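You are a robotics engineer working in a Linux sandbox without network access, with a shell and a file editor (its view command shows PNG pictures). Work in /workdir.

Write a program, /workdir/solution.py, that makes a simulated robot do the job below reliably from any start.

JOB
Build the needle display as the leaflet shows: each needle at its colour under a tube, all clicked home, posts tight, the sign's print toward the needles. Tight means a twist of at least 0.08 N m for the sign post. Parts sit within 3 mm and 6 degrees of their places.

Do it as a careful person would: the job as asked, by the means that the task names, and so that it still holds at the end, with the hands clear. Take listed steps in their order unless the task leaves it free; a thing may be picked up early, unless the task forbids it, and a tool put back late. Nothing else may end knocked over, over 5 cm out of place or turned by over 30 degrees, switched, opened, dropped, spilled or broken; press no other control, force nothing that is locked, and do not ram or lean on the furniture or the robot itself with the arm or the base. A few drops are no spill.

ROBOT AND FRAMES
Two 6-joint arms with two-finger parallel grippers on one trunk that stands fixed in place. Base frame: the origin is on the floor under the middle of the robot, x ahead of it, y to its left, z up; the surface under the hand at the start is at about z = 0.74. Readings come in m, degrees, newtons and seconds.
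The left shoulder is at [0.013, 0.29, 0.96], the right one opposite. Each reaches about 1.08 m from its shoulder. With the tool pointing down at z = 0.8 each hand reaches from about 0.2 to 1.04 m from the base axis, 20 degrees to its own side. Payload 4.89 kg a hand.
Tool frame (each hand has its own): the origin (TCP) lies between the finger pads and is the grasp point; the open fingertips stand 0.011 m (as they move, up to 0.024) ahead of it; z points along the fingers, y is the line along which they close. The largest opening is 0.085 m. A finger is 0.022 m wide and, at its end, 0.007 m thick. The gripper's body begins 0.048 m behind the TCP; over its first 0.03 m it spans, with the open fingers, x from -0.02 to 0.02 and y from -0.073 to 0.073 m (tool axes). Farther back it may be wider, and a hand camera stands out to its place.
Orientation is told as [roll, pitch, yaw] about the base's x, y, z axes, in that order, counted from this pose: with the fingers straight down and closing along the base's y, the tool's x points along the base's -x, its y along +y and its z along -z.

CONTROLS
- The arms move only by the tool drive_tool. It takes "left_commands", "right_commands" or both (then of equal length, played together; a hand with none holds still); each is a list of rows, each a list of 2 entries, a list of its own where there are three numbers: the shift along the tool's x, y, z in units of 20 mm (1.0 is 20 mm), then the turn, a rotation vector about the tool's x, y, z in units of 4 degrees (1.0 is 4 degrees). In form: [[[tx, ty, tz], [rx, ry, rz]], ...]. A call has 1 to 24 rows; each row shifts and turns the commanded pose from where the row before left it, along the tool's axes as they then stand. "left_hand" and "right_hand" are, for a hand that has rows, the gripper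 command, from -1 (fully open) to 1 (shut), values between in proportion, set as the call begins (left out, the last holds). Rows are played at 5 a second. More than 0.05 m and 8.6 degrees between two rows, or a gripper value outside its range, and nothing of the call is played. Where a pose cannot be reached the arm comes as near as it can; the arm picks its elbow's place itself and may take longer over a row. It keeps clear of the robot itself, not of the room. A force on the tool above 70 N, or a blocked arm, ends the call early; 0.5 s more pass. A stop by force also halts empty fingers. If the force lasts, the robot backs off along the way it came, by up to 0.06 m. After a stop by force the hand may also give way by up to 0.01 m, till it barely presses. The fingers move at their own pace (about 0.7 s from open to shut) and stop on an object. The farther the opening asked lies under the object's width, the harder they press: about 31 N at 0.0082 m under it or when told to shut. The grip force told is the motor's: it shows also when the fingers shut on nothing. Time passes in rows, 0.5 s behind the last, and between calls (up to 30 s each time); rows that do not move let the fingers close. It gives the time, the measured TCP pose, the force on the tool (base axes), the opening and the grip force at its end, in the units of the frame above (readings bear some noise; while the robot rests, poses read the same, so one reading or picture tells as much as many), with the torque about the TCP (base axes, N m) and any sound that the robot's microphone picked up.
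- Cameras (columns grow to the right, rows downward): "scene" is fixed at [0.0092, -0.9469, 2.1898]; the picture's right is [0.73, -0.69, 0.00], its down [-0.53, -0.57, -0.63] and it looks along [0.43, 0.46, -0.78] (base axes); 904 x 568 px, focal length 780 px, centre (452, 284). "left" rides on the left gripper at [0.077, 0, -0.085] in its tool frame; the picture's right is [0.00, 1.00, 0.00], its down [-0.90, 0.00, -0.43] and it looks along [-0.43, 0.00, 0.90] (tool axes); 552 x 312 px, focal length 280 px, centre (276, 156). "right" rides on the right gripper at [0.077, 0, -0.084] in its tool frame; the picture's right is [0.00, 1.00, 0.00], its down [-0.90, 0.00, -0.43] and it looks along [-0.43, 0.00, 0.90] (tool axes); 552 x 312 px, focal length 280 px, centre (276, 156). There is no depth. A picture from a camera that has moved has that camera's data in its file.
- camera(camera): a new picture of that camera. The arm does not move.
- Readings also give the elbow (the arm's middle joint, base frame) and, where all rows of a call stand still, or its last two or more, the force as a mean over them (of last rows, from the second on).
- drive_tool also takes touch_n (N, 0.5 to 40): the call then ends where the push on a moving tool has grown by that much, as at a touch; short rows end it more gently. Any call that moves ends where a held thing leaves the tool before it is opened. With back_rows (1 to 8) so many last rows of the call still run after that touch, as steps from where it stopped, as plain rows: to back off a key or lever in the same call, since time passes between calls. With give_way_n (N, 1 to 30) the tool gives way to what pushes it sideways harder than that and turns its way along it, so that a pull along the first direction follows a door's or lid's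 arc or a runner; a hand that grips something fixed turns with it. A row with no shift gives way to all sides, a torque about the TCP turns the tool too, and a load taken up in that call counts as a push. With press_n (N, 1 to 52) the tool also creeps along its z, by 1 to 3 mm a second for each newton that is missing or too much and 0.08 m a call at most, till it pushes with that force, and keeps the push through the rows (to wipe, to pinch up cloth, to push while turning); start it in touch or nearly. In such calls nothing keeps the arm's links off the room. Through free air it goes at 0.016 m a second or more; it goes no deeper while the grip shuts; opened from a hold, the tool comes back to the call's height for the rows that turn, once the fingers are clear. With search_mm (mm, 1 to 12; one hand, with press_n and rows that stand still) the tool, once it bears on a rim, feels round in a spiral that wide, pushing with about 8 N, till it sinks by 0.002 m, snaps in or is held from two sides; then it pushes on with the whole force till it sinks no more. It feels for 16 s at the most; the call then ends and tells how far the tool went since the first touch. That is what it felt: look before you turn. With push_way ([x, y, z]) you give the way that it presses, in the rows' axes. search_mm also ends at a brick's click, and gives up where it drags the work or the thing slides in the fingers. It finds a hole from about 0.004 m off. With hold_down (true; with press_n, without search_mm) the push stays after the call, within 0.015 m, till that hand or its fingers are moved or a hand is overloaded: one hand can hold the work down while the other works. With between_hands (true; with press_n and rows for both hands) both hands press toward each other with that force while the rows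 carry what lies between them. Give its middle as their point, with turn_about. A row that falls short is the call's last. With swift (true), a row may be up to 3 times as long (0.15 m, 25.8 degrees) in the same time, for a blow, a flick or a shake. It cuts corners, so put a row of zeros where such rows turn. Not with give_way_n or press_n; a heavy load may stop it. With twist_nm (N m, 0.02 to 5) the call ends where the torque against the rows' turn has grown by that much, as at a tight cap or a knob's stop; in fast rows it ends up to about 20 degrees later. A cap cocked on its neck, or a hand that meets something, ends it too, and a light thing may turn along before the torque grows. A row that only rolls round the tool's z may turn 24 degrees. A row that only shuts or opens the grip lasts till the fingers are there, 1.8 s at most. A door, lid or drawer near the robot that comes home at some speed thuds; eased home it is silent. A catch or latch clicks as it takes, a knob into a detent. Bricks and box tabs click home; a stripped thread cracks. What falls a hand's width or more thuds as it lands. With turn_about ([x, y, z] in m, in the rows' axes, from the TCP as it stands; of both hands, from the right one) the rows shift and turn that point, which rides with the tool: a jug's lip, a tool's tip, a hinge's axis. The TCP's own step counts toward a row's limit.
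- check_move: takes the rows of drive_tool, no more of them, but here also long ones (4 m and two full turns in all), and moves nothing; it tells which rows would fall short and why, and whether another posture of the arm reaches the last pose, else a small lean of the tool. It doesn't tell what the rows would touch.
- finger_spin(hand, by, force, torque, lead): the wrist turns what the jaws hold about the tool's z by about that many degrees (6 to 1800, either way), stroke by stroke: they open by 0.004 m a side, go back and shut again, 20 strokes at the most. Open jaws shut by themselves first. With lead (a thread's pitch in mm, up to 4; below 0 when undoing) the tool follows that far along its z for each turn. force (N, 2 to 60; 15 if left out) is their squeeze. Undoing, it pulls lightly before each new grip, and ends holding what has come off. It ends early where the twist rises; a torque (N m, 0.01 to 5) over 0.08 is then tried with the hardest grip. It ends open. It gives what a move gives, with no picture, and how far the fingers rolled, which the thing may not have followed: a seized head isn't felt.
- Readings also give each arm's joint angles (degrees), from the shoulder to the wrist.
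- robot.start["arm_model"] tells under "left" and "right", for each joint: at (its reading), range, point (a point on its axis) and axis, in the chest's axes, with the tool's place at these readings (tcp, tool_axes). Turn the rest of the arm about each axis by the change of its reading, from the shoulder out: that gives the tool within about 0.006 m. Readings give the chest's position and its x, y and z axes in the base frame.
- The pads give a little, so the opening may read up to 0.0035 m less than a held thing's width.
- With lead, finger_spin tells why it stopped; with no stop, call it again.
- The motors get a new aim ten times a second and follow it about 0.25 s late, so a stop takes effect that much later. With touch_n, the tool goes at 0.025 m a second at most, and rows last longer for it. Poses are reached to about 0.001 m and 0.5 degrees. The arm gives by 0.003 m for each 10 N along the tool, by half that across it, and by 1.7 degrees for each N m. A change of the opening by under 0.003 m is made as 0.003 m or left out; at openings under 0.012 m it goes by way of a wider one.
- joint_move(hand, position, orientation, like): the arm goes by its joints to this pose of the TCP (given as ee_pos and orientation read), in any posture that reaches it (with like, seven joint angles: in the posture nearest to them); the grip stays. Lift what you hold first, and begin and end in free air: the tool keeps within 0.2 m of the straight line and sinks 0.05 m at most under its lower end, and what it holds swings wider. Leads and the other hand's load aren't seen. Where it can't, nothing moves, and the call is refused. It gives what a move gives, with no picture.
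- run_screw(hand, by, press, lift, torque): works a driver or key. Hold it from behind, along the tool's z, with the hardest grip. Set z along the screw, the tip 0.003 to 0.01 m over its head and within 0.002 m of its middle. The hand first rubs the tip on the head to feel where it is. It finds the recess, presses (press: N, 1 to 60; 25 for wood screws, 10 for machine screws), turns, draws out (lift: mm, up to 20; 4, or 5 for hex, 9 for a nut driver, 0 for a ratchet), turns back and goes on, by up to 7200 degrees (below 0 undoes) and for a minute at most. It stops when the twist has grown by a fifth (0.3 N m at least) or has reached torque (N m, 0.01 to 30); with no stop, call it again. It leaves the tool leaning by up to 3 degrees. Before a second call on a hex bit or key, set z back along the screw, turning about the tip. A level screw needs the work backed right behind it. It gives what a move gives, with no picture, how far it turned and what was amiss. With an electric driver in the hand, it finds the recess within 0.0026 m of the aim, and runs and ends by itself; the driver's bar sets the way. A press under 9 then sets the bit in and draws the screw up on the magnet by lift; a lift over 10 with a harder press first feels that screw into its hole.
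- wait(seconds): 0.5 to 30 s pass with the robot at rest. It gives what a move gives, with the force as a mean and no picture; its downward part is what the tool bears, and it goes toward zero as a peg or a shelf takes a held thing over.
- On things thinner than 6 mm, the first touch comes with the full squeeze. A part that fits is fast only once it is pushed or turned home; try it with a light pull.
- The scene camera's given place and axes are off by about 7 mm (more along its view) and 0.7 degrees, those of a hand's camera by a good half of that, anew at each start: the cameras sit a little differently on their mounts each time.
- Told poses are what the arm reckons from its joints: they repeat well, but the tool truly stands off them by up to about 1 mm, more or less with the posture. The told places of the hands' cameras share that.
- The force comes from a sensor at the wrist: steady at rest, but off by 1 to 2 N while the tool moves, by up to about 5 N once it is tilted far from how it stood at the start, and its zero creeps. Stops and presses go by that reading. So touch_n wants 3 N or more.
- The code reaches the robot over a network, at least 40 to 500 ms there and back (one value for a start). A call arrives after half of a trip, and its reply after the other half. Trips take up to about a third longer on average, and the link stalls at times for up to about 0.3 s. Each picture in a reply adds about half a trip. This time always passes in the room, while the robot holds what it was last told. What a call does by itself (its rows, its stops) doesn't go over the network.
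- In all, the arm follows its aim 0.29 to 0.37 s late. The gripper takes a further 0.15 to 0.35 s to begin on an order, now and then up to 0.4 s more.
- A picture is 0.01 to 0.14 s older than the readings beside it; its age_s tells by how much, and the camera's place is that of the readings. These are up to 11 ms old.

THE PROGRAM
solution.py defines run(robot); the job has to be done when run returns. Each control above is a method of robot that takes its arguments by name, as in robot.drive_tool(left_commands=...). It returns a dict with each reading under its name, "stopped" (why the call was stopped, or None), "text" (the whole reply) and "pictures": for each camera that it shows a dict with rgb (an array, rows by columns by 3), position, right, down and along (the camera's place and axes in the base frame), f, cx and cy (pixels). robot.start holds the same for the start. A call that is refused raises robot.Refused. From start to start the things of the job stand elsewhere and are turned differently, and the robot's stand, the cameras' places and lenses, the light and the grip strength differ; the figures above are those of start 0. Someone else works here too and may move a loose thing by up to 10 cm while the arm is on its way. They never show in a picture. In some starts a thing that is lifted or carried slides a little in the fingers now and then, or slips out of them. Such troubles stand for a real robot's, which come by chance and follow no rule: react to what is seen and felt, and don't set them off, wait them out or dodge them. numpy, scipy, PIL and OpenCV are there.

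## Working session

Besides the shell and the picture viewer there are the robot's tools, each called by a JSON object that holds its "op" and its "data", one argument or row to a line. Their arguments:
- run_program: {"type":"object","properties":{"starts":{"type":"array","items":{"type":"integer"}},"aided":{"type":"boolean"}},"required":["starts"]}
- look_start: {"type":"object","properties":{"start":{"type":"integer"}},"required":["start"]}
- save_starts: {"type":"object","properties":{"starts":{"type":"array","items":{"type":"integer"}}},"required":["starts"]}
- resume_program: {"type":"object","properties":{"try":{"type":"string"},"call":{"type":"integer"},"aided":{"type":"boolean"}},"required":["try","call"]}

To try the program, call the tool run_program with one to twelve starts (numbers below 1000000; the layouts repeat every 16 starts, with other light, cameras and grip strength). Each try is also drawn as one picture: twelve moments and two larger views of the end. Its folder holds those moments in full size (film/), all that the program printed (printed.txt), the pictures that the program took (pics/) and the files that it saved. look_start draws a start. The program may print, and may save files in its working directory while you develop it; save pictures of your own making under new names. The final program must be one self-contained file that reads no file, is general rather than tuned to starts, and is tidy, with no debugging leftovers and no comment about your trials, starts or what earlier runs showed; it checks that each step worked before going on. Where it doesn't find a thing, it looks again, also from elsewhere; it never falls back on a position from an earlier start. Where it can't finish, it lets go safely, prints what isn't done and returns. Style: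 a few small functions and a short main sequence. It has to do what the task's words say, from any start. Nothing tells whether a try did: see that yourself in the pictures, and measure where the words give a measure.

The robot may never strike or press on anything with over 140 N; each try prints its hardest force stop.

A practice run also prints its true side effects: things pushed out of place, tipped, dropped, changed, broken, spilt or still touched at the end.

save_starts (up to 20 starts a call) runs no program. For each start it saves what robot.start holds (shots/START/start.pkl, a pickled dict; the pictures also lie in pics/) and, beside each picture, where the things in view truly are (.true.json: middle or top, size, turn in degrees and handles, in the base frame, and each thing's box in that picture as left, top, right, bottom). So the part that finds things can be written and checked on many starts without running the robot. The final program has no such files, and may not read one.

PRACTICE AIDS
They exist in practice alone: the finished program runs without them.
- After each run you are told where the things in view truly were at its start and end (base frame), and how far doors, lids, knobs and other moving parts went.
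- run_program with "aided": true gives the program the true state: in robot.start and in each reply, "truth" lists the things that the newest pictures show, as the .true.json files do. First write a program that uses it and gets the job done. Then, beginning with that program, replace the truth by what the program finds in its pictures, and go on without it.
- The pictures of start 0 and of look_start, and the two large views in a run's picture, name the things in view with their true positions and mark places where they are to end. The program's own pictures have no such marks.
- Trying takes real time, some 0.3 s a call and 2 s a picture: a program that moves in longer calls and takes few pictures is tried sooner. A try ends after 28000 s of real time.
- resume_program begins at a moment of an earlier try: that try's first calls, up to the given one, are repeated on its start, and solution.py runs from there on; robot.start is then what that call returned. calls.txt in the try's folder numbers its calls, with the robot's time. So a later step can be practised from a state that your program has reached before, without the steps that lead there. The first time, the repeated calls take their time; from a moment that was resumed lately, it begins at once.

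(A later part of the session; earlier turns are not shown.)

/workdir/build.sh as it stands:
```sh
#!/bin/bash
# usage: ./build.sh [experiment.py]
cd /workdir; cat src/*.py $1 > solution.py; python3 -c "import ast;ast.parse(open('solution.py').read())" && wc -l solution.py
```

```bash
cd /workdir && cat src/f_find.py src/g_bench.py
```

```text
# ---------------------------------------------------------------- finding the things

CELL = 0.0025
GRID = np.stack([*np.mgrid[0.45:1.2:CELL, -0.8:0.8:CELL], np.full((300, 640), TABLE + 0.012)], -1)
AIMS = np.array([turn('yz', [90, yaw]) for yaw in range(0, 360, 5)])


def best_views(views, point, count=4):
    near = sorted((view for view in views if view.shows(point)), key=lambda view: np.linalg.norm(view.eye - point))
    return near[:count]


def foot_heights(kind):
    """The heights at which a needle, tube or post can stand: on the table, on the base and on its board."""
    return np.array([TABLE, BASE_TOP, TABLE + (0.005 if kind == 'post' else 0.012)])


def levelled(rod, views):
    """A lying rod fitted as if it lay level on the nearest surface."""
    heights = np.array([TABLE, TABLE + 0.012, BASE_TOP]) + rod.shape.radius
    anchor = [*rod.anchor[:2], heights[np.abs(heights - rod.anchor[2] + 0.001).argmin()]]
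    level = Thing(rod.kind, along(anchor, rod.pose[:3, 2] * [1, 1, 0]) @ shift(-rod.shape.anchor * UP))
    refine(level, views, [0.001, 0.001, 0, 0, 0, 1.5], 8)
    return level


def thread_first(post, views):
    """Turns a lying post end for end if its darker stub, which is the thread, is not at its foot."""
    stubs = post.anchor + np.outer([-1, 1], np.linspace(0.049, 0.056, 8))[..., None] * post.pose[:3, 2]
    votes = [max(0, 0.6 - abs(unit(view.eye - post.anchor) @ post.pose[:3, 2]))
             * np.diff(view.sample(view.tint[..., 2], stubs).mean(1)) for view in views]
    if np.nansum(votes) < 0:
        post.pose = along(2 * post.anchor - post.pose[:3, 3], -post.pose[:3, 2])


def slide(thing, views, axis, reach, slack):
    """Moves a thing along one of its axes to where it fits the views best."""
    poses = [thing.pose @ shift(step * np.eye(3)[axis]) for step in np.arange(-reach, reach + 1e-6, slack)]
    fits = scores(thing.shape, poses, views, slack)
    thing.pose, thing.score = poses[fits.argmax()], fits.max()


def fit_rod(rod, views):
    """Fits the pose of a needle, tube or post; one that stands keeps its height."""
    refine(rod, views, [0.002, 0.002, 0, 0, 0, 0] if rod.standing else [0.002] * 3 + [5] * 3)
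    if not rod.standing:
        level = levelled(rod, views)
        if near(level.pose, rod.pose, 0.008, 4.5) or rod.kind != 'tube' and level.score > 0.75 * rod.score:
            rod.pose, rod.score = level.pose, level.score
    if rod.kind == 'post' and rod.on_table:
        thread_first(rod, views)
    rod.pose = along(rod.pose[:3, 3], rod.pose[:3, 2])
    return rod


def guesses_at(kind, spot, views):
    """The likeliest ways for a needle, tube or post to stand or lie with its anchor near a spot."""
    shape, views = Thing(kind, AIMS[0]).shape, best_views(views, spot, 3)
    guesses = [along([*spot[:2], height], UP) for height in foot_heights(kind)
               if abs(height + shape.anchor - spot[2]) < shape.half_length + 0.006]
    if spot[2] < TABLE + 0.055:
        aims = shift(spot) @ AIMS @ shift(-shape.anchor * UP)
        fits = scores(shape, aims, views, 0.004)
        peaks = np.flatnonzero(fits == ndimage.maximum_filter(fits, 9, mode='wrap'))
        guesses += list(aims[peaks[np.argsort(-fits[peaks])[:2]]])
    rods = [Thing(kind, pose) for pose in guesses]
    for rod in rods:
        slide(rod, views, 2, 0 if rod.standing else shape.half_length, 0.003)
    return rods


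def guesses_on(kind, board, views):
    """The likeliest places for a needle, tube or post to stand on a board."""
    shape, views, rods = SHAPES[kind], best_views(views, board.anchor), []
    feet = GRID[board.distance(GRID - 0.006 * UP) < -0.005] * [1, 1, 0] + foot_heights(kind)[-1] * UP
    alike = sum(np.nan_to_num(view.sample(view.likeness(shape.paint), feet + shape.anchor * UP)) for view in views)
    poses = np.array([shift(foot) for foot in feet[np.argsort(-alike)[:200]]])
    for fit, pose in sorted(zip(scores(shape, poses, views, 0.003), poses), key=lambda guess: -guess[0]):
        if all(np.linalg.norm(rod.pose - pose) > 0.02 for rod in rods):
            rods.append(Thing(kind, pose, score=fit))
    return rods


def right_colour(rod, views):
    tints = [[view.sample(view.tint[..., k], rod.anchor[None])[0] for k in range(2)]
             for view in best_views(views, rod.anchor)]
    tint = np.median(tints or [[0, 0]], 0)
    return rod.kind == min(COLOURS + ['red', 'board'], key=lambda name: np.linalg.norm(tint - PAINTS[name][:2]))


def aimed_anew(rod, views):
    """A level rod with its anchor in the same place, that points where the views suggest."""
    aims = shift(rod.anchor) @ AIMS @ shift(-rod.shape.anchor * UP)
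    return fit_rod(Thing(rod.kind, aims[scores(rod.shape, aims, views, 0.002).argmax()]), views)


def plausible(rod, others):
    """Whether a rod rests on something, and runs into nothing."""
    others = [thing for thing in others if thing.kind != 'leaflet']
    spine = apply(rod.pose, np.linspace(0.01, rod.shape.length - 0.005, 12)[:, None] * UP)
    return (min(gap_to(others, rod.outline).min(), rod.outline[:, 2].min() - TABLE) < 0.005
            and gap_to([thing for thing in others if thing.kind != 'studs'], spine).min() > 0.25 * rod.shape.radius)


def rank(rod):
    """Sorts the likeliest first; few false finds stand upright on a board."""
    return -rod.score * (1.5 if rod.standing and rod.kind != 'tube' and rod.pose[2, 3] > TABLE + 0.002 else 1)


def find_rods(views, kind, count, others):
    """Up to so many things of a kind that the views show, and that don't run into the others."""
    shape, found = Thing(kind, AIMS[0]).shape, []
    places = spots(views, shape.paint, shape.radius, [thing for thing in others if thing.kind in ('leaflet', 'sign')])
    places = places[gap_to([thing for thing in others if thing.kind != 'studs'], places) > 0.003]
    guesses = [rod for spot in places[:2 * count + 8] for rod in guesses_at(kind, spot, views)]
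    guesses += [rod for board in others if board.kind == 'board' for rod in guesses_on(kind, board, views)]
    rods = [fit_rod(rod, best_views(views, rod.anchor))
            for rod in sorted(guesses, key=rank)[:3 * count + 4] if rod.clarity > 0.33]
    if kind in COLOURS:
        rods = [rod for rod in rods if right_colour(rod, views)]
        rods += [aimed_anew(rod, best_views(views, rod.anchor)) for rod in rods if not rod.standing]
    for rod in sorted(rods, key=rank):
        if rod.clarity > 1 and plausible(rod, others + found):
            found.append(rod)
    return found[:count]


def find_on_seats(views, kind, seats):
    """Parts of a kind that stand loose on these seats."""
    rods = [Thing(kind, seat) for seat in seats]
    for rod in rods:
        slide(rod, best_views(views, rod.anchor), 2, 0 if kind == 'post' else 0.008, 0.001)
    return [rod for rod in rods if rod.clarity > 0.5 and fit_rod(rod, best_views(views, rod.anchor)).clarity > 1]


def from_above(views):
    """The mean tint that the views show at each place of the table; nan where fewer than two show it."""
    total, count = np.zeros(GRID.shape), np.zeros(GRID.shape)
    for view in views:
        near = np.linalg.norm(GRID - view.eye, axis=-1) < 0.55
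        tint = np.stack([view.sample(view.tint[..., k], GRID[near]) for k in range(3)], -1)
        total[near] += np.nan_to_num(tint)
        count[near] += np.isfinite(tint)
    return total / np.where(count < 2, np.nan, count)


def patches(plan, paint, least_area):
    """The places that make up each large patch of a paint in the view from above."""
    labels, count = ndimage.label(ndimage.binary_opening(paint_map(plan, paint) > 0.4))
    found = [GRID[labels == k + 1] for k in range(count)]
    return [np.float32(places[:, :2]) for places in found if len(places) * CELL ** 2 > least_area]


def find_boards(plan, views):
    """The racks, with their studs, and the small board that holds the posts."""
    boards = []
    for places in patches(plan, 'board', 0.003):
        middle, size, angle = cv2.minAreaRect(places)
        pose = shift(*middle, TABLE) @ turn('z', angle + 90 * (size[0] < size[1]))
        board = Thing('board', pose, SHAPES['rack' if min(size) > 0.075 else 'post board'])
        nearest = best_views(views, board.anchor)
        slide(board, nearest, 0, 0.04, 0.004)
        if refine(board, nearest, [0.002, 0.002, 0, 0, 0, 1]) > LEAST_SCORE['board']:
            boards += [board, Thing('studs', board.pose)] if board.shape is SHAPES['rack'] else [board]
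    return boards


def fit_sign(sign, views):
    for scale in (1, 0.5, 0.2):
        refine(sign, views, scale * np.array([0.003, 0.003, 0, 0, 0, 0.8]))
        slide(sign, views, 1, scale * 0.05, scale * 0.002)
    front, back = np.nan_to_num([print_share(sign, side, views) for side in (-1, 1)], nan=0.45)
    if back > front:
        sign.pose = sign.pose @ turn('z', 180)
    return sign


def find_sign(plan, views):
    """The sign, upright or on its side, as a list of one or none."""
    found = []
    for places in patches(plan, 'red', 0.003):
        dx, dy, x, y = cv2.fitLine(places, cv2.DIST_L1, 0, 1e-5, 1e-4)[:, 0]
        middle = shift(x, y, TABLE) @ turn('z', np.degrees(np.arctan2(-dx, dy)))
        for stance in (np.eye(4), shift(-0.017, 0, 0.01) @ turn('y', 90)):
            found.append(fit_sign(Thing('sign', middle @ stance), best_views(views, middle[:3, 3], 6)))
    return [sign for sign in sorted(found, key=lambda sign: -sign.score)[:1] if sign.clarity > 1]


def print_share(sign, side, views):
    """The share of a face of the sign that is not red; nan if no view faces it."""
    points = apply(sign.pose, grid([0.01 * side], np.arange(-0.12, 0.12, 0.002), (0.014, 0.017, 0.02)))
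    facing = [view for view in views if side * unit(view.eye - sign.anchor) @ sign.pose[:3, 0] > 0.25]
    values = np.concatenate([[np.nan]] + [view.sample(view.likeness('red'), points) for view in facing])
    return np.mean(values[np.isfinite(values)] < 0.35) if np.isfinite(values).sum() > 150 else np.nan


def find_leaflet(plan):
    """The leaflet, from its lower edge: the longest straight step from grey to white."""
    paper, best = (plan[..., 2] + 3 * plan[..., 0]).clip(-0.1), (0,)
    paper = np.float32(np.where(plan[..., 2] > -0.3, paper, np.nan))
    for yaw in range(-40, 41):
        matrix = cv2.getRotationMatrix2D((320, 220), -yaw, 1)
        turned = cv2.warpAffine(paper, matrix, paper.shape[::-1], borderValue=np.nan)
        step = np.nan_to_num(np.roll(turned, -3, 0) - np.roll(turned, 3, 0)).clip(-0.2, 0.2)
        edge = cv2.blur(step, (int(0.42 / CELL), 1), borderType=cv2.BORDER_CONSTANT)
        row, column = np.unravel_index(edge.argmax(), edge.shape)
        best = max(best, (edge.max(), yaw, *cv2.invertAffineTransform(matrix) @ [column, row, 1]))
    _, yaw, column, row = best
    foot = shift(*GRID[0, 0, :2] + CELL * np.array([row, column]), TABLE) @ turn('z', yaw)
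    return Thing('leaflet', foot @ turn('y', 18) @ shift(0.02, 0, 0))


# ---------------------------------------------------------------- moving among the things

PARK = shift(0.42, -0.62, 1.05) @ DOWN      # of the right arm
DETOURS = sorted(itertools.product((0, 3, 6, 10, 15, 22), (0, 15, 35)), key=sum)


class Bench:
    """The two arms and what is known about the things on the table."""

    def __init__(self, robot):
        self.arms = [Arm(robot, 'left'), Arm(robot, 'right')]
        self.base = None
        self.bare = None            # the places where the table is seen to be bare
        self.fixtures, self.pegs, self.loose = [], [], []
        self.tried = []             # the tool poses of the grasps so far
        self.fitted, self.tight = {}, set()     # the seats that are filled, and the posts that are screwed in

    def things(self, but=None):
        parts = [('base', shift(0.036, 0, 0)), *(('collar', seat) for seat in COLLARS.values()), *self.fitted.values()]
        built = [] if self.base is None else [Thing(kind, self.base @ seat) for kind, seat in parts]
        among_studs = not but or but.kind == 'tube' and not but.standing
        return [thing for thing in built + self.fixtures + self.pegs + self.loose
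                if thing is not but and (among_studs or thing.kind != 'studs')]

    def lacking(self, names=SEATS):
        return [name for name in names if name not in self.fitted]

    def doubt(self, tool):
        """What speaks against a grasp that was tried before."""
        return 0.003 * sum(np.linalg.norm(tool[:3, 3] - tried[:3, 3]) < 0.006
                           and np.abs(np.diag(tool.T @ tried)[:3]).min() > 0.965 for tried in self.tried)

    def other(self, arm):
        return self.arms[arm is self.arms[0]]

    def arms_for(self, point):
        """Both arms, the nearer one first."""
        return self.arms if point[1] > 0 else self.arms[::-1]


def room(arm, postures, opening, things, held=None):
    """The least gap between the things and an arm, with what it holds, over these postures."""
    if any(angles is None for angles in postures):
        return -np.inf
    hand, spheres = hand_spheres(opening), []
    if held:
        hand = np.vstack([hand, np.pad(apply(held.pose, held.shape.points), [(0, 0), (0, 1)])])
    for tool, links in map(arm.skeleton, postures):
        links = np.vstack([np.linspace(*links[:2], 6), links[2:]])
        spheres += [np.c_[apply(tool, hand[:, :3]), hand[:, 3]], np.c_[links, np.full(len(links), 0.062)]]
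    spheres = np.concatenate(spheres)
    return (np.minimum(spheres[:, 2] - TABLE, gap_to(things, spheres[:, :3])) - spheres[:, 3]).min()


def route(arm, goal, opening, things):
    """Tool poses that lead to a goal by the joints, with the arm raised and folded as far as the things ask."""
    start, end = arm.angles, arm.joints(goal, 5)
    need = room(arm, [start, end], opening, things, arm.held)
    for lift, fold in DETOURS if end is not None else []:
        detour = np.array([0, -lift - fold / 2, fold, fold / 2 - lift, 0, 0])
        count = int(((np.abs(end - start) + 3 * np.abs(detour)) / [2.5, 2.5, 4, 6, 6, 6]).max()) + 2
        t = np.linspace(0, np.pi, count + 1)[1:, None]
        way = (start + (end - start) * (1 - np.cos(t)) / 2 + detour * np.sin(t)).clip(JOINT_LOW - 5, JOINT_HIGH + 5)
        if room(arm, way, opening, things, arm.held) > min(0.02, need - 0.2 * abs(need)):
            poses = [arm.skeleton(angles)[0] for angles in way]
            return [pose for a, b in zip([arm.pose] + poses, poses) for pose in line(a, b, 0.042, 7.5)]
    return None


def go(bench, arm, goal, opening=None):
    """Takes an arm through free air to a pose; tells if there was a way."""
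    way = route(arm, goal, opening or arm.opening, bench.things())
    if way and arm.drive(way, opening):
        raise Trouble('the arm was stopped on its way')
    return bool(way)


def park(bench, arm):
    place = arm.mirror @ PARK @ arm.mirror
    if not near(arm.pose, place, 0.03, 10) and not go(bench, arm, place):
        raise Trouble('the %s arm finds no way back' % arm.side)


def travel(bench, arm, goal, opening=None):
    park(bench, bench.other(arm))
    if not go(bench, arm, goal, opening):
        raise Trouble('the %s arm finds no free way' % arm.side)


def gaze(point, distance, heading, lean):
    """The tool pose from which the hand's camera sees a point clear of the fingers."""
    ray = apply(turn('y', -18), distance * UP)
    return shift(point) @ turn('yz', [-lean, heading]) @ DOWN @ shift(-ray - [0.077, 0, -0.085])


def look_at(bench, arm, point, distance, heading=0, lean=5):
    """A view of a point from about this distance, heading and lean, or from as near to them as the arm gets."""
    park(bench, bench.other(arm))
    changes = itertools.product((0, 0.04, 0.08, 0.14), (0, 20, -20, 45, -45, 90, -90), (0, 10, 20, 30, -15))
    for farther, aside, flatter in sorted(changes, key=lambda c: 400 * c[0] + abs(c[1]) + abs(c[2])):
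        pose = gaze(point, distance + farther, heading + aside, lean + flatter)
        if room(arm, [arm.joints(pose)], arm.opening, bench.things(), arm.held) > 0.025 and go(bench, arm, pose):
            return arm.look()
    raise Trouble('there is no way to look at a place')


# ---------------------------------------------------------------- looking round

def sweep(bench, arm, heading):
    """Views of an arm's half of the table, with the camera turned to this heading."""
    arm.grip(FULL_OPENING)
    side, ahead = 1 if arm.side == 'left' else -1, np.cos(np.radians(heading))
    rows = [(0.64, 5, 1), (0.78, 5, -1), (0.92, 20, 1)]
    return [look_at(bench, arm, [x + 0.04 * (1 - ahead), side * y, TABLE], 0.31, side * heading, lean * ahead)
            for x, lean, order in rows for y in (0.48, 0.26, 0.04)[::order]]


def best_base(views):
    view, labels = max(((view, find_labels(view)) for view in views), key=lambda sighting: len(sighting[1]))
    if len(labels) < 3:
        raise Trouble('the labels on the base are not in view')
    return rough_base(view, labels)


def learn_camera(bench, arm, views):
    """Finds out how the hand's camera sits, from these views and more of the base's labels."""
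    point = apply(best_base(views), [0, 0.06 if arm.side == 'left' else -0.06, 0])
    views += [look_at(bench, arm, point, 0.22, heading, lean) for heading, lean in ((-90, 0), (0, 25), (90, 0))]
    arm.camera_error = calibrate(views)[0]
    for view in views:
        view.correct(arm.camera_error)


def blank(views, outlines):
    """Takes what is accounted for out of the views, so that it isn't taken for something else."""
    for view, outline in itertools.product(views, outlines):
        view.hide(outline, 3)


def find_parts(bench, views, plan, kind):
    """The loose parts of a kind, on the table or standing on their seats."""
    seats = [bench.base @ SEATS[name][1] for name in bench.lacking() if SEATS[name][0] == kind]
    if not seats:
        return []
    if kind == 'sign':
        return find_sign(plan, views)
    if kind in COLOURS:
        blank(views, [apply(bench.base, LABELS[kind] + LABEL_CORNERS)])
    found = find_on_seats(views, kind, seats)
    found += find_rods(views, kind, len(seats), bench.things() + found)
    if kind == 'post':
        found = [post for post in found if post.standing]
        blank(views, [post.outline for post in found])
        found += find_rods(views, kind, len(seats), bench.things() + found)
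    return sorted(found, key=rank)[:len(seats)]


def survey(bench, headings):
    """Looks over the whole table and finds all things on it anew."""
    views = []
    for arm in bench.arms[::-1]:
        seen = [view for heading in headings for view in sweep(bench, arm, heading)]
        if not arm.camera_error.any():
            learn_camera(bench, arm, seen)
        views += seen
    plan = from_above(views)
    bench.base, bench.bare = best_base(views), (np.abs(plan) < [0.08, 0.08, 0.35]).all(-1)
    uncovered = {colour for view in views for colour in find_labels(view)}
    blank(views, [apply(bench.base, LABELS[colour] + LABEL_CORNERS) for colour in uncovered]
          + [Thing(kind, bench.base @ seat).outline for kind, seat in bench.fitted.values()])
    bench.fixtures, bench.loose = (bench.fixtures[:1] or [find_leaflet(plan)]) + find_boards(plan, views), []
    for kind in ['sign', 'tube', 'post'] + COLOURS[::-1]:
        bench.loose += find_parts(bench, views, plan, kind)
```

```bash
cd /workdir && cat src/h_pick.py
```

```text
# ---------------------------------------------------------------- planning a move

ROOMY, TIGHT = 0.008, -0.002
WIDE, NARROW = 0.009, 0.006     # the play with which the fingers come down on a part, and leave it
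EASY_POSTURE = np.array([0, 30, 75, 105, 90, 0])

# How a part is handled: the height of the fingertips on it when it stands and when it lies, the height
# from which the hand comes straight down, and the heights and widths at which it can be held just to shift it.
Handling = collections.namedtuple('Handling', 'standing lying rise holds')
HANDLING = {'tube': Handling(0.053, 0.042, 0.075, [(0.033, 0.022), (0.012, 0.022), (0.054, 0.022)]),
            'post': Handling(0.08, 0.04, 0.055, [(0.057, 0.016), (0.025, 0.016), (0.09, 0.016)]),
            'sign': Handling(0.02, None, 0.035, []),
            **dict.fromkeys(COLOURS, Handling(0.008, 0.0155, 0.06, [(0.013, 0.012), (0.006, 0.012)]))}

# A grasp is the tool's pose in the part's frame; the goal is where the action is to leave the part.
Grasp = collections.namedtuple('Grasp', 'pose width')
Plan = collections.namedtuple('Plan', 'merit action arm part grasp goal')


def best(options):
    return max(options, key=lambda option: option[0], default=(-np.inf, None))


def grasp_on(width, height, lean, depth, corner=0, flip=0):
    """A grasp with the fingertips' middle, or a corner, at this height and that deep beyond a part's axis."""
    return Grasp(shift(depth, 0, height) @ turn('y', -lean) @ DOWN
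                 @ shift(0.011 * corner, 0, -tip_reach(width)) @ turn('z', flip), width)


def spun(grasp, angle):
    return grasp._replace(pose=turn('z', angle) @ grasp.pose)


def seating_grasps(part):
    """The grasps from which a part can go straight to its seat."""
    handling, radius = HANDLING[part.kind], part.shape.radius
    width = 2 * radius
    if part.kind == 'sign':
        return [spun(grasp_on(width, handling.standing, lean, 0.005, 0, flip), side) for side in (90, -90)
                for lean, flip in ((10, 0), (25, 0), (10, 180), (25, 180), (35, 180), (45, 180)) if part.standing]
    if part.standing:
        return [grasp_on(width, handling.standing, lean, 0.003) for lean in (15, 25, 35, 45)]
    return [grasp_on(width, handling.lying, lean, radius - 0.0024, 1) for lean in (45, 38, 52)
            if part.on_table or part.kind == 'tube']


def carrying_grasps(part):
    """The grasps from above by which a lying part can be laid down elsewhere, each with how insecure it is."""
    radius = HANDLING[part.kind].holds[0][1] / 2
    stances = [*grid([90], (0, 0.7, -0.7, 1.15, -1.15)), (65, 1), (115, -1), (45, 1), (135, -1)]
    bites = [(radius - 0.003, 0), (0.004, 0), *grid([0.0035], (20, -20)), *grid([0.0016], (10, -10, 35, -35))]
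    for (height, width), (lean, corner), (depth, roll), flip in itertools.product(
            HANDLING[part.kind].holds, stances, bites, (0, 180)):
        risk = (depth < 0.002) + (abs(roll) > 30) + (abs(corner) > 1) + (abs(lean - 90) > 30)
        yield spun(grasp_on(width, height, lean, depth, corner, flip), roll), risk
    if part.kind != 'post':
        length = part.shape.length
        for side, flip in itertools.product((0, 0.6, -0.6), (90, -90)):
            ends = grasp_on(length, length / 2, 90, min(0.005, radius - 0.0025))
            yield Grasp(ends.pose @ turn('z', flip) @ shift(0.011 * side, 0, 0), length), 2 * (part.kind != 'tube')


def access(arm, part_pose, kind, grasp, play, things):
    """How good a grasp is to come straight down to: the room on the way, less a little for an awkward posture."""
    pose, opening = part_pose @ grasp.pose, grasp.width + play
    angles = arm.joints(pose)
    gap = room(arm, [angles], opening, things)
    if gap < TIGHT:
        return -np.inf
    way = [arm.joints(backed(pose, z)) for z in np.linspace(0.006, HANDLING[kind].rise + 0.004, 5)]
    gap = min(ROOMY, gap + 0.006 * (gap > 0.0005), room(arm, way, opening, things))
    return gap - 6e-6 * np.abs(angles - EASY_POSTURE).sum() if gap > TIGHT else -np.inf


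def direct_plans(bench, arm, parts, seat):
    """The ways for an arm to take one of these parts straight to the seat."""
    seat, goals = bench.base @ seat, {}
    for part in parts:
        things = bench.things(part)
        for k, grasp in enumerate(seating_grasps(part)):
            merit, angle = best((access(arm, part.pose, part.kind, spun(grasp, angle), WIDE, things), angle)
                                for angle in (part.spins if part.standing else [0]))
            if merit == -np.inf:
                continue
            if (part.standing, k) not in goals:
                goals[part.standing, k] = best((access(arm, seat, part.kind, spun(grasp, end), NARROW, things), end)
                                               for end in part.spins)
            goal_merit, end = goals[part.standing, k]
            yield Plan(np.dot(sorted([merit, goal_merit]), [0.9, 0.1]), insert, arm, part, spun(grasp, angle),
                       inverse(bench.base) @ seat @ turn('z', end - angle))


def inland(area, points):
    """How deep these points lie within an area of the table."""
    cells = (points - GRID[0, 0])[..., :2] / CELL
    return ndimage.map_coordinates(ndimage.distance_transform_edt(area) * CELL, np.moveaxis(cells, -1, 0), order=0)


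def resting_places(bench, arm, kind, standing):
    """Poses on bare table in which a part has room all round, and can be taken from to its seat."""
    bare, things, shape = ndimage.binary_closing(bench.bare, iterations=2), bench.things(), SHAPES[kind]
    table, points = ndimage.binary_fill_holes(bare), GRID[::8, ::8].reshape(-1, 3)
    points = points[inland(bare, points) > 0.035]
    cost = (np.linalg.norm(apply(arm.mirror, points) - [0.74, -0.25, TABLE], axis=1)
            - 12 * np.minimum(gap_to(things, points), 0.075) - 12 * np.minimum(inland(table, points), 0.08))
    stance = np.eye(4) if standing else shift(-shape.length / 2, 0, shape.radius) @ turn('y', 90)
    poses = np.array([shift(x, y, TABLE) @ turn('z', yaw) @ stance
                      for x, y, _ in points[np.argsort(cost)[:24:4]] for yaw in range(0, 360, 30)])
    outlines = np.array([apply(pose, shape.points) for pose in poses])
    free = (gap_to(things, outlines).min(1) > 0.008) & (inland(table, outlines).min(1) > 0.015)
    return [pose for pose in poses[free]
            if access(arm, pose, kind, seating_grasps(Thing(kind, pose))[0], WIDE, things) > 0.005][:24]


def lies_loose(part):
    return not part.standing and part.kind != 'sign'


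def detour_plans(bench, arm, parts, _):
    """The ways for an arm to lay one of these parts down where it is easier to take."""
    lying = list(filter(lies_loose, parts))
    ways = [(access(arm, part.pose, part.kind, grasp, WIDE, things) - 0.001 * risk
             - bench.doubt(part.pose @ grasp.pose), part, grasp)
            for part in lying for things in [bench.things(part)] for grasp, risk in carrying_grasps(part)]
    ways = sorted((way for way in ways if way[0] > -np.inf), key=lambda way: -way[0])[:6]
    places = resting_places(bench, arm, lying[0].kind, False) if ways else []
    for merit, part, grasp in ways:
        goal_merit, goal = best((access(arm, pose, part.kind, grasp, NARROW, bench.things(part)), pose)
                                for pose in places)
        yield Plan(min(merit, goal_merit) - 0.003, lay_down, arm, part, grasp, goal)


def elbow_room(part, pull, things):
    """The gap that the fingers would find beside a lying part, pulled this way, at the best of its holds."""
    fingers = [grid([-0.002], (width / 2 + 0.011, -width / 2 - 0.011), (height - 0.01, height + 0.01))
               for height, width in HANDLING[part.kind].holds]
    return min(ROOMY, gap_to(things, apply(part.pose, fingers + pull)).min(1).max())


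def best_pull(part, things):
    """The room that a short pull along the table can gain round a lying part, and that pull in its frame."""
    spine = np.linspace(0, part.shape.length, 12)[:, None] * UP
    need = min(gap_to(things, apply(part.pose, spine)).min(), 0.006) - 0.0015
    pulls = [pull for pull in grid([0], (0, 0.005, -0.005, 0.01, -0.01), (0, 0.02, -0.02, 0.04, -0.04))
             if gap_to(things, apply(part.pose, spine + np.linspace(0, pull, 5)[:, None])).min() > need]
    now = elbow_room(part, np.zeros(3), things)
    return best((elbow_room(part, pull, things) - now - 0.01 * np.linalg.norm(pull), pull) for pull in pulls)


def drag_plans(bench, arm, parts, _):
    """The ways for the shut fingers to drag one of these parts clear of what it lies against."""
    touches = [*grid((90, 70, 110), (0, 180), [0]), *grid([90], (90, 270), (0, 0.007, -0.007))]
    for part in filter(lies_loose, parts):
        things, (height, width) = bench.things(part), HANDLING[part.kind].holds[0]
        gain, pull = best_pull(part, things)
        for lean, flip, aside in touches if gain > 0.001 else []:
            pose = grasp_on(0, height - 0.003, lean, -width / 2, np.sign(90 - lean), flip).pose
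            touch, goal = Grasp(shift(0, aside, 0) @ pose, 0), part.pose @ shift(pull)
            merit = min(access(arm, place, part.kind, touch, 0, things) for place in (part.pose, goal))
            yield Plan(min(merit, 0.1 * merit) - 0.002, drag, arm, part, touch, goal)


def choose(bench, names):
    """The best next move towards filling one of these seats, and that seat's name."""
    firsts = {SEATS[name][0]: name for name in names[::-1]}
    options = []
    for families in ((direct_plans, detour_plans), (drag_plans,)):
        for name in sorted(firsts.values(), key=names.index):
            kind, seat = SEATS[name]
            parts = [part for part in bench.loose if part.kind == kind]
            for arm, family in itertools.product(bench.arms_for(parts[0].anchor) if parts else [], families):
                options += [(plan.merit - bench.doubt(plan.part.pose @ plan.grasp.pose), plan, name)
                            for plan in family(bench, arm, parts, seat) if plan.merit > -np.inf]
                if best(options)[0] > 0.002:
                    return best(options)[1:]
    if not options:
        raise Trouble('no part for the %s is to be seen, or to be got at' % names[0])
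    return best(options)[1:]
```

```bash
cd /workdir && cat src/i_job.py; cat exp/debug.py exp/e10.py; cat par.sh
```

```text
# ---------------------------------------------------------------- picking up and putting down

def feel_to(arm, pose, force=4):
    """Moves slowly until something is touched; gives the distance that was left."""
    for _ in range(2):
        if not arm.move(pose, 0.005, touch_n=force) or apart(arm.pose, pose)[0] < 0.014:
            break
    return apart(arm.pose, pose)[0]


def find_base(bench, arm, seat):
    """Measures the base's place anew from the labels by a seat."""
    for distance, heading in ((0.2, 0), (0.3, 30), (0.36, -30)):
        point = apply(bench.base, [0.01, np.clip(seat[1, 3], -0.09, 0.09), 0])
        view = look_at(bench, arm, point, distance, heading, 10)
        labels = find_labels(view)
        if len(labels) > 3:
            bench.base = rough_base(view, labels)
            return
    raise Trouble('the base is not where it was')


def look_closely(bench, plan):
    """Fits the part's pose to a view from the side and to one from over the grasp; tells if the plan still holds."""
    arm, part, before, tool = plan.arm, plan.part, plan.part.pose, plan.part.pose @ plan.grasp.pose
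    across = (tool if part.standing else part.pose)[:3, 1]
    heading = (np.degrees(np.arctan2(across[1], across[0])) + 90) % 180 - 90
    middle = apply(part.pose, part.shape.length / 2 * UP)
    views = [look_at(bench, arm, middle, 0.28 if part.kind == 'sign' else 0.2, heading, 20)]
    travel(bench, arm, backed(tool, HANDLING[part.kind].rise), plan.grasp.width + WIDE)
    views.append(arm.look())
    (fit_sign if part.kind == 'sign' else fit_rod)(part, views)
    if part.clarity < (0.65 if part.standing else 1):
        raise Trouble('a part is not where it was')
    return (near(before, part.pose, 0.012, 12)
            and access(arm, part.pose, part.kind, plan.grasp, WIDE, bench.things(part)) > min(0, plan.merit) - 0.002)


def reach_down(bench, arm, tool, rise):
    """Lowers the fingers straight down to a pose, feeling for anything in their way."""
    bench.tried.append(tool)
    arm.settle(backed(tool, rise))
    if feel_to(arm, tool) > 0.003:
        raise Trouble('the fingers met something on their way down')


def pick_up(bench, plan):
    arm, part = plan.arm, plan.part
    tool, rise = part.pose @ plan.grasp.pose, HANDLING[part.kind].rise
    reach_down(bench, arm, tool, rise)
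    held = Thing(part.kind, inverse(arm.pose) @ part.pose)
    held.pose[1, 3] = inverse(plan.grasp.pose)[1, 3]
    arm.grip(0)
    if abs(arm.opening - plan.grasp.width) > 0.004:
        raise Trouble('the fingers did not get hold of a part')
    arm.held, arm.source = held, part.pose
    bench.loose.remove(part)
    if part.kind in COLOURS and part.standing:
        bench.pegs.append(Thing('peg', part.pose))
    arm.drive([raised(tool, z) for z in (0.003, 0.008, 0.016, 0.03, rise)])


def let_go(arm):
    """Opens the fingers a little and leaves upwards."""
    rise = HANDLING[arm.held.kind].rise
    arm.held = None
    arm.grip(arm.opening + NARROW)
    arm.move(backed(arm.pose, rise), 0.015)


def set_down(bench, arm, goal):
    tool, kind = goal @ inverse(arm.held.pose), arm.held.kind
    travel(bench, arm, raised(tool, HANDLING[kind].rise))
    arm.settle(raised(tool, HANDLING[kind].rise))
    feel_to(arm, raised(tool, -0.008), 3)
    bench.loose.append(Thing(kind, goal))
    let_go(arm)


def lay_down(bench, plan, _):
    pick_up(bench, plan)
    set_down(bench, plan.arm, plan.goal)


def put_aside(bench, arm):
    """Sets what an arm holds down on bare table, upright or lying as the part and the grasp allow."""
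    part, grasp, things = arm.held, Grasp(inverse(arm.held.pose), arm.opening), bench.things()
    for standing in (False,) if part.kind == 'post' else (True, False):
        for pose, angle in itertools.product(resting_places(bench, arm, part.kind, standing), part.spins):
            if access(arm, raised(pose, 0.008), part.kind, spun(grasp, angle), NARROW, things) > 0.002:
                return set_down(bench, arm, pose @ turn('z', angle))
    set_down(bench, arm, arm.source)


def drag(bench, plan, _):
    """Bears lightly on a lying part with the shut fingers and pulls it along."""
    arm, part = plan.arm, plan.part
    tool, rise = part.pose @ plan.grasp.pose, HANDLING[part.kind].rise
    pull = (plan.goal - part.pose)[:3, 3]
    rolled = part.pose[:3, 1] * (pull @ part.pose[:3, 1])
    arm.grip(0)
    reach_down(bench, arm, raised(tool, 0.004), rise)
    arm.move(raised(tool, -0.006), 0.001, touch_n=3)
    pressed = raised(arm.pose, -0.002)
    arm.drive([pressed] + line(pressed, shift((pull + 0.8 * rolled) * [1, 1, 0]) @ pressed, 0.003))
    arm.move(raised(arm.pose, rise), 0.015)
    survey(bench, [0])


# ---------------------------------------------------------------- seating

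def search(arm, force, width):
    """Bears the held part down lightly and feels round for the way in; tells if it sank."""
    return arm.drive([arm.pose] * 3, press_n=force, search_mm=width, push_way=list(arm.pose[:3, :3].T @ -UP))


def height_over(arm, tool):
    return arm.pose[2, 3] - tool[2, 3]


def click_home(arm, tool):
    """Pushes a needle or a tube into its seat, where the tool has this pose; tells if it clicked."""
    unloaded, arm.clicked = arm.force, False
    feel_to(arm, raised(tool, -0.006))
    for force, width in ((20, 0), (20, 3), (22, 0), (24, 5), (26, 0))[int(height_over(arm, tool) > 0.0035):]:
        if arm.clicked or height_over(arm, tool) > 0.024:
            break
        if width:
            search(arm, force, width)
        else:
            arm.move(raised(arm.pose, -0.006 - YIELD * force), 0.0015, touch_n=force)
        arm.relax(unloaded)
    return arm.clicked


def find_hole(arm, tool):
    """Touches the base beside a hole with the post, then dips it in ever farther round; tells if it went in."""
    unloaded, beside = arm.force, shift(0.008, 0, 0) @ tool
    arm.settle(raised(beside, 0.03))
    top = feel_to(arm, raised(beside, -0.008)) - 0.008
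    for k in range(36):
        spot = shift(apply(turn('z', 137.5 * k), [0.0008 * np.sqrt(k), 0, top])) @ tool
        arm.move(raised(arm.pose, 0.004))
        arm.settle(raised(spot, 0.004))
        feel_to(arm, raised(spot, -0.011))
        if height_over(arm, spot) < -0.003:
            arm.relax(unloaded)
            return True
        top += np.clip(height_over(arm, spot), -0.0003, 0.0003)
    return False


def slip_on(arm, tool):
    """Lowers the sign onto the posts' pins; tells if it went all the way."""
    unloaded = arm.force
    for _ in range(2):
        feel_to(arm, raised(tool, -0.006))
    for width in (3, 5, 7):
        if 0.005 < height_over(arm, tool) < 0.024:
            search(arm, 10, width)
            arm.relax(unloaded)
    return abs(height_over(arm, tool)) < 0.005


def hover(bench, arm, goal):
    """Carries the held part to right over its seat; gives the tool's pose for it to be home."""
    tool = bench.base @ goal @ inverse(arm.held.pose)
    travel(bench, arm, raised(tool, HANDLING[arm.held.kind].rise))
    arm.settle(raised(tool, HANDLING[arm.held.kind].rise))
    return tool


def insert(bench, plan, name):
    """Picks a part up and puts it into the seat of this name."""
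    arm, kind = plan.arm, plan.part.kind
    pick_up(bench, plan)
    tool, view = hover(bench, arm, plan.goal), arm.look()
    labels = find_labels(view)
    if labels and not labels_in_place(view, labels.items(), bench.base, 0.005):
        find_base(bench, arm, plan.goal)
        tool = hover(bench, arm, plan.goal)
    seat = {'post': find_hole, 'sign': slip_on}.get(kind, click_home)
    if not seat(arm, tool):
        arm.move(raised(tool, HANDLING[kind].rise), 0.005)
        raise Trouble('the %s did not go into its seat' % name)
    let_go(arm)
    if seat is click_home and not arm.clicked:
        raise Trouble('the %s popped out again' % name)
    bench.fitted[name] = SEATS[name]


def fill(bench, names):
    """Fills these seats, shifting parts first where they lie awkwardly."""
    for _ in range(5 * len(names) + 3):
        if not bench.lacking(names):
            return
        plan, name = choose(bench, bench.lacking(names))
        if plan.action is insert:
            find_base(bench, plan.arm, plan.goal)
        if look_closely(bench, plan):
            plan.action(bench, plan, name)
    raise Trouble('the parts do not stay where they are seen')


# ---------------------------------------------------------------- tightening

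PITCH, TWIST, POST_WIDTH = 0.001, 0.15, 0.016


def stroke(post, lean, start, sweep):
    """The tool poses of one clockwise stroke on a post."""
    grasp = grasp_on(POST_WIDTH, 0.08, lean, 0.01 * np.sin(np.radians(lean)))
    return [post @ shift(0, 0, -PITCH * angle / 360) @ spun(grasp, start - angle).pose
            for angle in range(0, sweep + 1, 8)]


def best_stroke(bench, arm, post):
    """The most upright and longest stroke that the arm has reach and room for."""
    things = [thing for thing in bench.things() if not near(thing.pose, post, 0.001, 1)]
    for lean, sweep, start in itertools.product((0, 10, 20, 30), (192, 120), range(-180, 180, 15)):
        way = stroke(post, lean, start, sweep)
        postures = [arm.joints(pose) for pose in way + [raised(way[0], HANDLING['post'].rise)]]
        if room(arm, postures, POST_WIDTH + WIDE, things) > 0.004 and np.abs(np.diff(postures[:-1], axis=0)).max() < 20:
            return way
    raise Trouble('there is no room to turn a post')


def tighten(bench, name):
    """Screws a post in, stroke by stroke, until it resists from the start of a stroke too."""
    seat, rise = SEATS[name][1], HANDLING['post'].rise
    arm = bench.arms_for(apply(bench.base, seat[:3, 3]))[0]
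    find_base(bench, arm, seat)
    way, resisted = best_stroke(bench, arm, bench.base @ seat), False
    travel(bench, arm, raised(way[0], rise), POST_WIDTH + WIDE)
    reach_down(bench, arm, way[0], rise)
    for _ in range(24):
        arm.grip(0)
        if abs(arm.opening - POST_WIDTH) > 0.003:
            del bench.fitted[name]
            raise Trouble('the %s is not in its hole' % name)
        resisted, resisted_before = arm.drive(way[1:], twist_nm=TWIST), resisted
        reached = np.argmin([apart(arm.pose, pose)[1] for pose in way])
        drift = (arm.pose - way[reached])[:3, 3] * [0.5, 0.5, 0]
        way = [shift(drift) @ pose for pose in way]
        arm.grip(POST_WIDTH + WIDE)
        if resisted and resisted_before and reached < 5:
            bench.tight.add(name)
            arm.move(raised(arm.pose, rise), 0.015)
            return
        arm.drive(way[reached:0:-2] + way[:1], swift=True)
    raise Trouble('the %s does not get tight' % name)


# ---------------------------------------------------------------- the job

STAGES = [list(SEATS)[:7], list(SEATS)[7:14], ['left post'], ['right post'], ['sign']]
SURVEY_HEADINGS = [[0], [0], [0, -150], [35], [-35, 150], [0], [20, -150]]      # by the setbacks in a row


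def inspect(bench):
    """Looks the display over; a seat that turns out to be empty counts as not filled."""
    arm = max(bench.arms, key=lambda arm: arm.pose[0, 3])
    views = [look_at(bench, arm, apply(bench.base, [0.02, 0, 0.04]), 0.3, heading, 35) for heading in (-15, 15)]
    bench.base = best_base(views)
    shown = {name: Thing(kind, bench.base @ seat) for name, (kind, seat) in bench.fitted.items()
             if kind != 'post' and kind + ' tube' not in bench.fitted}
    for name, part in shown.items():
        backwards = name == 'sign' and print_share(part, -1, views) < 0.25
        if backwards or scores(part.shape, [part.pose], views, 0.002)[0] < 0.2:
            del bench.fitted[name]
    if bench.lacking(shown):
        raise Trouble('not in place: ' + ', '.join(bench.lacking(shown)))


def build(bench):
    """Does what is left of the leaflet's steps, and takes the hands away."""
    for names in STAGES:
        fill(bench, names)
        if not names[0].endswith('post'):
            inspect(bench)
        elif names[0] not in bench.tight:
            tighten(bench, names[0])
    for arm in bench.arms:
        park(bench, arm)


def free_hand(bench, arm):
    """Leaves a hand empty and well above the table."""
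    if not arm.held:
        arm.grip(arm.opening + NARROW)
    arm.move(raised(arm.pose, max(0, TABLE + 0.16 - arm.pose[2, 3])), 0.015)
    if arm.held:
        put_aside(bench, arm)


def worked(robot, step, *arguments):
    try:
        step(*arguments)
    except (Trouble, ValueError, robot.Refused) as trouble:
        print('Setback: %s.' % trouble)
        return False
    return True


def run(robot):
    bench, setbacks, most = Bench(robot), 0, 0
    while setbacks < len(SURVEY_HEADINGS):
        if worked(robot, survey, bench, SURVEY_HEADINGS[setbacks]) and worked(robot, build, bench):
            return
        for arm in bench.arms:
            worked(robot, free_hand, bench, arm)
        setbacks = 1 if len(bench.fitted) > most else setbacks + 1
        most = max(most, len(bench.fitted))
    loose_posts = [name + ' tight' for name in ('left post', 'right post') if name not in bench.tight]
    print('Not done:', ', '.join(bench.lacking() + loose_posts) or 'the last check')


# ======== DEBUG (not in the final file)
import pickle, time, re
LOG=open('log.txt','w'); SHOTS=[]; STATE={'n':0}
def say(*a): print(*a,file=LOG,flush=True)
def r_(v,k=1000,d=1): return str(np.round(np.asarray(v,float)*k,d).tolist()).replace(' ','')
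class Spy:
    def __init__(self,robot): self.r=robot; self.start=robot.start; self.Refused=robot.Refused
    def drive_tool(self,**k):
        STATE['n']+=1; STATE['reply']=r=self.r.drive_tool(**k); return r
    def camera(self,**k):
        STATE['n']+=1; STATE['shot']=r=self.r.camera(**k); return r
_drive=Arm.drive
def drive(self,poses,opening=None,**o):
    try: return _drive(self,poses,opening,**o)
    finally:
        r=STATE['reply']; extra=[l for l in r['text'].split('\n') if not l.startswith(('left','right','chest','t:','stopped'))]
        st=(r['stopped'] or '').split(';')[0].replace('stopped in ','').replace('the force on the tool changed by as much as was asked','TOUCH').replace('it sank and bears again, or is held from two sides','SANK')
        if o and 'swift' not in o or st or extra or opening is not None and len(poses)==1:
            say('   #%d'%STATE['n'],self.side[0],'t%.0f'%r['t'],{k:v for k,v in o.items() if k!='push_way'} or ('grip',opening),'off',r_(self.pose[:3,3]-poses[-1][:3,3]),'%.1fdeg'%apart(self.pose,poses[-1])[1],'F',r_(self.force,1),'T',r_(r[self.side+'_wrist_torque'],1,2),'gap %.1f'%(self.opening*1000),re.sub(r' \(\w+ hand\)','',st),*[e.replace('tool went since the first touch','went') for e in extra])
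Arm.drive=drive
_look=Arm.look
def look(self):
    v=_look(self); shot=STATE['shot']; p=shot['pictures'][self.side]; STATE['truth']=shot.get('truth') or []
    SHOTS.append(dict(n=STATE['n'],side=self.side,picture={k:p[k] for k in ('rgb','position','right','down','along','f','cx','cy')},pose=self.pose,opening=self.opening,truth=STATE['truth'],err=self.camera_error,grey=self.grey,held=self.held and (self.held.kind,self.held.pose),things=[(t.kind,t.pose,t.shape.pieces) for t in STATE['bench'].things()]))
    if self.held: say('  held',vs_truth(self.held.kind,self.pose@self.held.pose))
    return v
Arm.look=look
def vs_truth(kind,pose):
    c=apply(pose,SHAPES[kind].length/2*UP); T=[t for t in STATE.get('truth',[]) if {'post':'sign post','sign':'header'}.get(kind,kind) in t['name']]
    if not T: return '(no truth)'
    t=min(T,key=lambda t:np.linalg.norm(c-t['centre']))
    return 'err %s tilt %.0f/%s'%(r_(c-t['centre'],d=0).replace('.0',''),np.degrees(np.arccos(np.clip(pose[2,2],-1,1))),t['tilt']) if np.linalg.norm(c-t['centre'])<.03 else '(no truth)'
def wrap(name,before=None,after=None):
    f=globals()[name]
    def g(*a,**k):
        m=before and before(*a,**k)
        try: r=f(*a,**k)
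        except Trouble as e: say('  !! #%d'%STATE['n'],name,e); raise
        if after: after(r,m,*a,**k)
        return r
    g.__name__=name; globals()[name]=g
_init=Bench.__init__
def init(self,robot): _init(self,robot); STATE['bench']=self
Bench.__init__=init
def tilt_(T): return np.degrees(np.arccos(np.clip(-T[2,2],-1,1)))
def chosen(r,m,b,names):
    p,name=r
    say('#%d'%STATE['n'],'choose',name.replace(' ','_'),p.arm.side,p.action.__name__,'from',r_(p.part.anchor,d=0),'stand' if p.part.standing else 'lie','lean %.0f w %.0f merit %.1f'%(tilt_(p.grasp.pose),1000*p.grasp.width,1000*p.merit))
wrap('survey',after=lambda r,m,b,*a:say('#%d survey'%STATE['n'],' '.join('%s%.0f'%(t.kind[:2],100*t.score)+('' if t.standing or t.kind=='tube' else '_'+r_(t.anchor,d=0).replace('.0','')) for t in b.loose),r_(b.base[:2,3])))
wrap('choose',after=chosen)
wrap('look_closely',lambda b,p:p.part.pose,lambda r,m,b,p:say('  close %.2f'%p.part.score,'moved',r_(p.part.pose[:3,3]-m[:3,3]),'%.1fdeg'%apart(m,p.part.pose)[1],vs_truth(p.part.kind,p.part.pose),'' if r else 'REPLAN'))
wrap('find_base',lambda b,a,s:b.base,lambda r,m,b,a,s:say('  base moved',r_((inverse(m)@b.base)[:2,3]),'yaw %.2f'%np.degrees(np.arctan2(b.base[1,0],b.base[0,0]))))
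for _n in ('click_home','find_hole','slip_on'): wrap(_n,after=lambda r,m,a,tool:say('  home' if r else '  !! NOT HOME',r_(a.pose[:3,3]-tool[:3,3])))
wrap('best_stroke',after=lambda w,m,*a:say('  stroke lean %.0f rows %d'%(tilt_(w[0]),len(w))))
wrap('inspect',after=lambda r,m,b:say('  inspected'))
for _n in ('pick_up','lay_down','travel','tighten','look_at','insert','put_aside','fill','drag','park','free_hand'): wrap(_n)
_run=run
def run(robot):
    try: _run(Spy(robot))
    finally:
        pickle.dump(SHOTS,open('shots.pkl','wb')); import resource; print('cpu %.0f rss %d'%(time.process_time(),resource.getrusage(resource.RUSAGE_SELF).ru_maxrss//1024))

# practice only: opens the fingers on the way, to exercise the recovery
_go=go; DROPS=[]
def go(bench,arm,goal,opening=None):
    if 'rng' not in STATE: STATE['rng']=np.random.default_rng(int(abs(arm.robot.start['left_ee_pos'][0])*1e4)+int(arm.robot.start['pictures']['left']['rgb'].sum()))
    rng=STATE['rng']
    if arm.held:
        kind=arm.held.kind; cls='needle' if kind in COLOURS else kind
        if DROPS.count(cls)<{'needle':2,'tube':2}.get(cls,1) and rng.random()<{'needle':.22,'tube':.12,'post':.3,'sign':.6}[cls]:
            way=route(arm,goal,arm.opening,bench.things())
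            if way:
                arm.drive(way[:max(1,int(len(way)*rng.uniform(0,1)))]); DROPS.append(cls)
                say('  !! #%d'%STATE['n'],'go DROP_%s_at_%s'%(kind,r_((arm.pose@arm.held.pose)[:3,3],d=0)))
                arm.held=None; arm.grip(arm.opening+.008); arm.grip(0)
                raise Trouble('dropped on purpose')
    return _go(bench,arm,goal,opening)
#!/bin/bash
(python3 $1 0 17 18 20 24 25 > /tmp/a.txt 2>&1 &  python3 $1 26 27 29 30 31 > /tmp/b.txt 2>&1; wait); cat /tmp/a.txt /tmp/b.txt
```

```bash
cd /workdir && export OMP_NUM_THREADS=1 && cp -r src src_020 && ./build.sh && time ./par.sh f1.py; cat f1.py; cat brief.py
```

```text
1467 solution.py
0 35s tu:64 61 60(3) 59 59(3) 57 56 po:78 75 or:61 pu:54 bl:38 gr:54 ye:67 pi:50 wh:64
17 40s tu:73 71 69 67(3) 65 62(3) 52s po:77 70 or:73 pu:51 bl:43 gr:56 ye:74 pi:51 wh:62
18 36s tu:63 62 61 61(3) 59s 57 54 po:75 69 or:65 pu:47 bl:44 gr:49 ye:58 pi:51 wh:53
20 35s tu:67(3) 64(3) 63 62(3) 61(3) 61 52s po:78 77 or:61 pu:47 bl:46 gr:49 ye:58 pi:46 wh:48
24 34s tu:68 67 66 64 63 60 51s po:74 73 or:71 pu:44 bl:39 gr:48 ye:67 pi:50 wh:57
25 30s tu:74 70(3) 68(4) 68(3) 57s 57 56s po:72 63 or:62 pu:52 bl:47 gr:59 ye:61 pi:48 wh:55
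26 37s tu:66(3) 64 63(3) 63 61 60(3) 55s po:78 76 or:62 pu:48 bl:49 gr:56 ye:68 pi:52 wh:65
27 35s tu:66 64(3) 62 59(3) 54 53s 51s po:73 72(3) or:61 pu:45 bl:38 gr:48 ye:59 pi:47 wh:50
29 36s tu:69(4) 69(3) 69(3) 65(3) 61s(3) 58(3) 57s(3) po:76(3) 65(3) or:65 pu:46 bl:50 gr:54 ye:61 pi:52 wh:56
30 34s tu:65 63 63 62 58 58 48s po:62 57 or:65 pu:51 bl:52 gr:56 ye:64 pi:48 wh:56
31 33s tu:64 62(3) 62 60 57 56s 54s po:73 73 or:58 pu:48 bl:37 gr:51 ye:55 pi:51 wh:51
from off import *
G=globals(); load_src(G)
import time,sys,os
exec(os.environ.get('X',''))
for s in map(int,sys.argv[1:]):
    V,T=survey_views(G,s); plan=from_above(V); t0=time.time()
    class Rb: start=pickle.load(open(f'shots/{s%16}/start.pkl','rb'))
    b=Bench(Rb); b.base=best_base(V); b.fixtures=[find_leaflet(plan)]+find_boards(plan,V); b.loose=find_sign(plan,V)
    p=[t for t in T if 'sign post' in t['name']]
    if len(p)<2:
        a=np.radians(p[0]['yaw']); c=np.array(p[0]['centre']); T+=[dict(name='sign post',centre=c+k*.06*np.array([np.cos(a),np.sin(a),0])) for k in (1,-1)]
    o=[]
    for k,n in [('tube',7),('post',2)]+[(c,1) for c in COLOURS[::-1]]:
        F=find_parts(b,V,plan,k); b.loose+=F[:n]; w=k[:2]+':'
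        for i,r in enumerate(F):
            c=apply(r.pose,[0,0,r.shape.length/2]); d=min((c-t['centre'] for t in T if (k if k!='post' else 'sign post') in t['name']),key=np.linalg.norm)*1000; e=np.linalg.norm(d)
            w+=('|' if i==n else ' ')+'%.0f'%(100*r.score)+('s' if r.standing and k=='tube' else '')+('' if i>=n and e>8 else '(BAD)' if e>8 else '(%.0f)'%e if e>2.5 else '')
        o.append(w+('MISS' if len(F)<n else ''))
    print(s,'%.0fs'%(time.time()-t0),' '.join(o).replace(': ',':'),flush=True)
    pickle.dump(([(t.kind,t.pose,t.shape.pieces) for t in b.fixtures+b.loose],b.base,(np.abs(plan) < [0.08, 0.08, 0.35]).all(-1)),open(f'view/w{s}.pkl','wb'))
import sys,re
for d in sys.argv[1:]:
    print('==',d); out=[]; last=''
    for l in open(d+'/log.txt'):
        l=l.rstrip()
        m=re.match(r'#(\d+) choose (\w+) (\w+) (\w+) from (\S+) (\w+) lean (\d+) w (\d+) merit (\S+)',l)
        if m:
            nm=m[2].split('_'); out.append('\n#%s %s %s%s%s m%s'%(m[1],nm[0][:2]+nm[-1][0].upper(),m[3][0].upper(),'~w'+m[8]+':' if m[4]=='lay_down' else 'DRAG' if m[4]=='drag' else '|' if m[6]=='stand' else '_',m[7],m[9])); continue
        m=re.search(r'close (\S+) .*?(err (\S+)|no truth)',l)
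        if m: out.append('c%s%s%s'%(m[1][1:],m[3] or '','RE' if 'REPLAN' in l else '')); continue
        m=re.search(r'held err (\S+) tilt (\d+)/(\d+)',l)
        if m: out.append('h%s%s'%(m[1],'' if abs(int(m[2])-int(m[3]))<3 else '/%s'%m[3])); continue
        m=re.search(r'base moved \[(\S+),(\S+)\]',l)
        if m and max(abs(float(m[1])),abs(float(m[2])))>2.9: out.append('B[%s,%s]'%(m[1],m[2]))
        m=re.match(r"\s+#(\d+) \w t\d+ (\{.*?\}) off \[(\S+),(\S+),(\S+)\] (\S+)deg F \[(\S+),(\S+),(\S+)\].*gap (\S+)(.*)",l)
        if m:
            o=eval(m[2]); t=m[11]; c='*' if 'snap' in t else ''
            if 'search_mm' in o: out.append('S%s%s%s'%('' if 'SANK' in t else '?',m[5],c))
            elif 'twist_nm' in o: out.append('T%s'%(re.search(r'row (\d+)',t)[1] if 'row' in t else '.'))
            elif o.get('touch_n',0)>8: out.append('P%s%s'%('' if 'TOUCH' in t else '?',c))
            elif 'TOUCH' in t: out.append('t%s%s'%(m[5],c))
            continue
        m=re.search(r'home (\S+)',l)
        if m: out.append('H'+m[1]); continue
        if '!!' in l:
            w=l.split(None,3)[-1]
            if w!=last: out.append('\n'+l.strip())
            last=w; continue
        if 'survey' in l: out.append('\n'+l); last=''
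        if 'stroke' in l: out.append(l.strip())
    print(' '.join(out))
real	3m43.207s
user	6m37.923s
sys	0m2.512s
```

```bash
cd /workdir && ./build.sh exp/debug.py
```

```text
1530 solution.py
```

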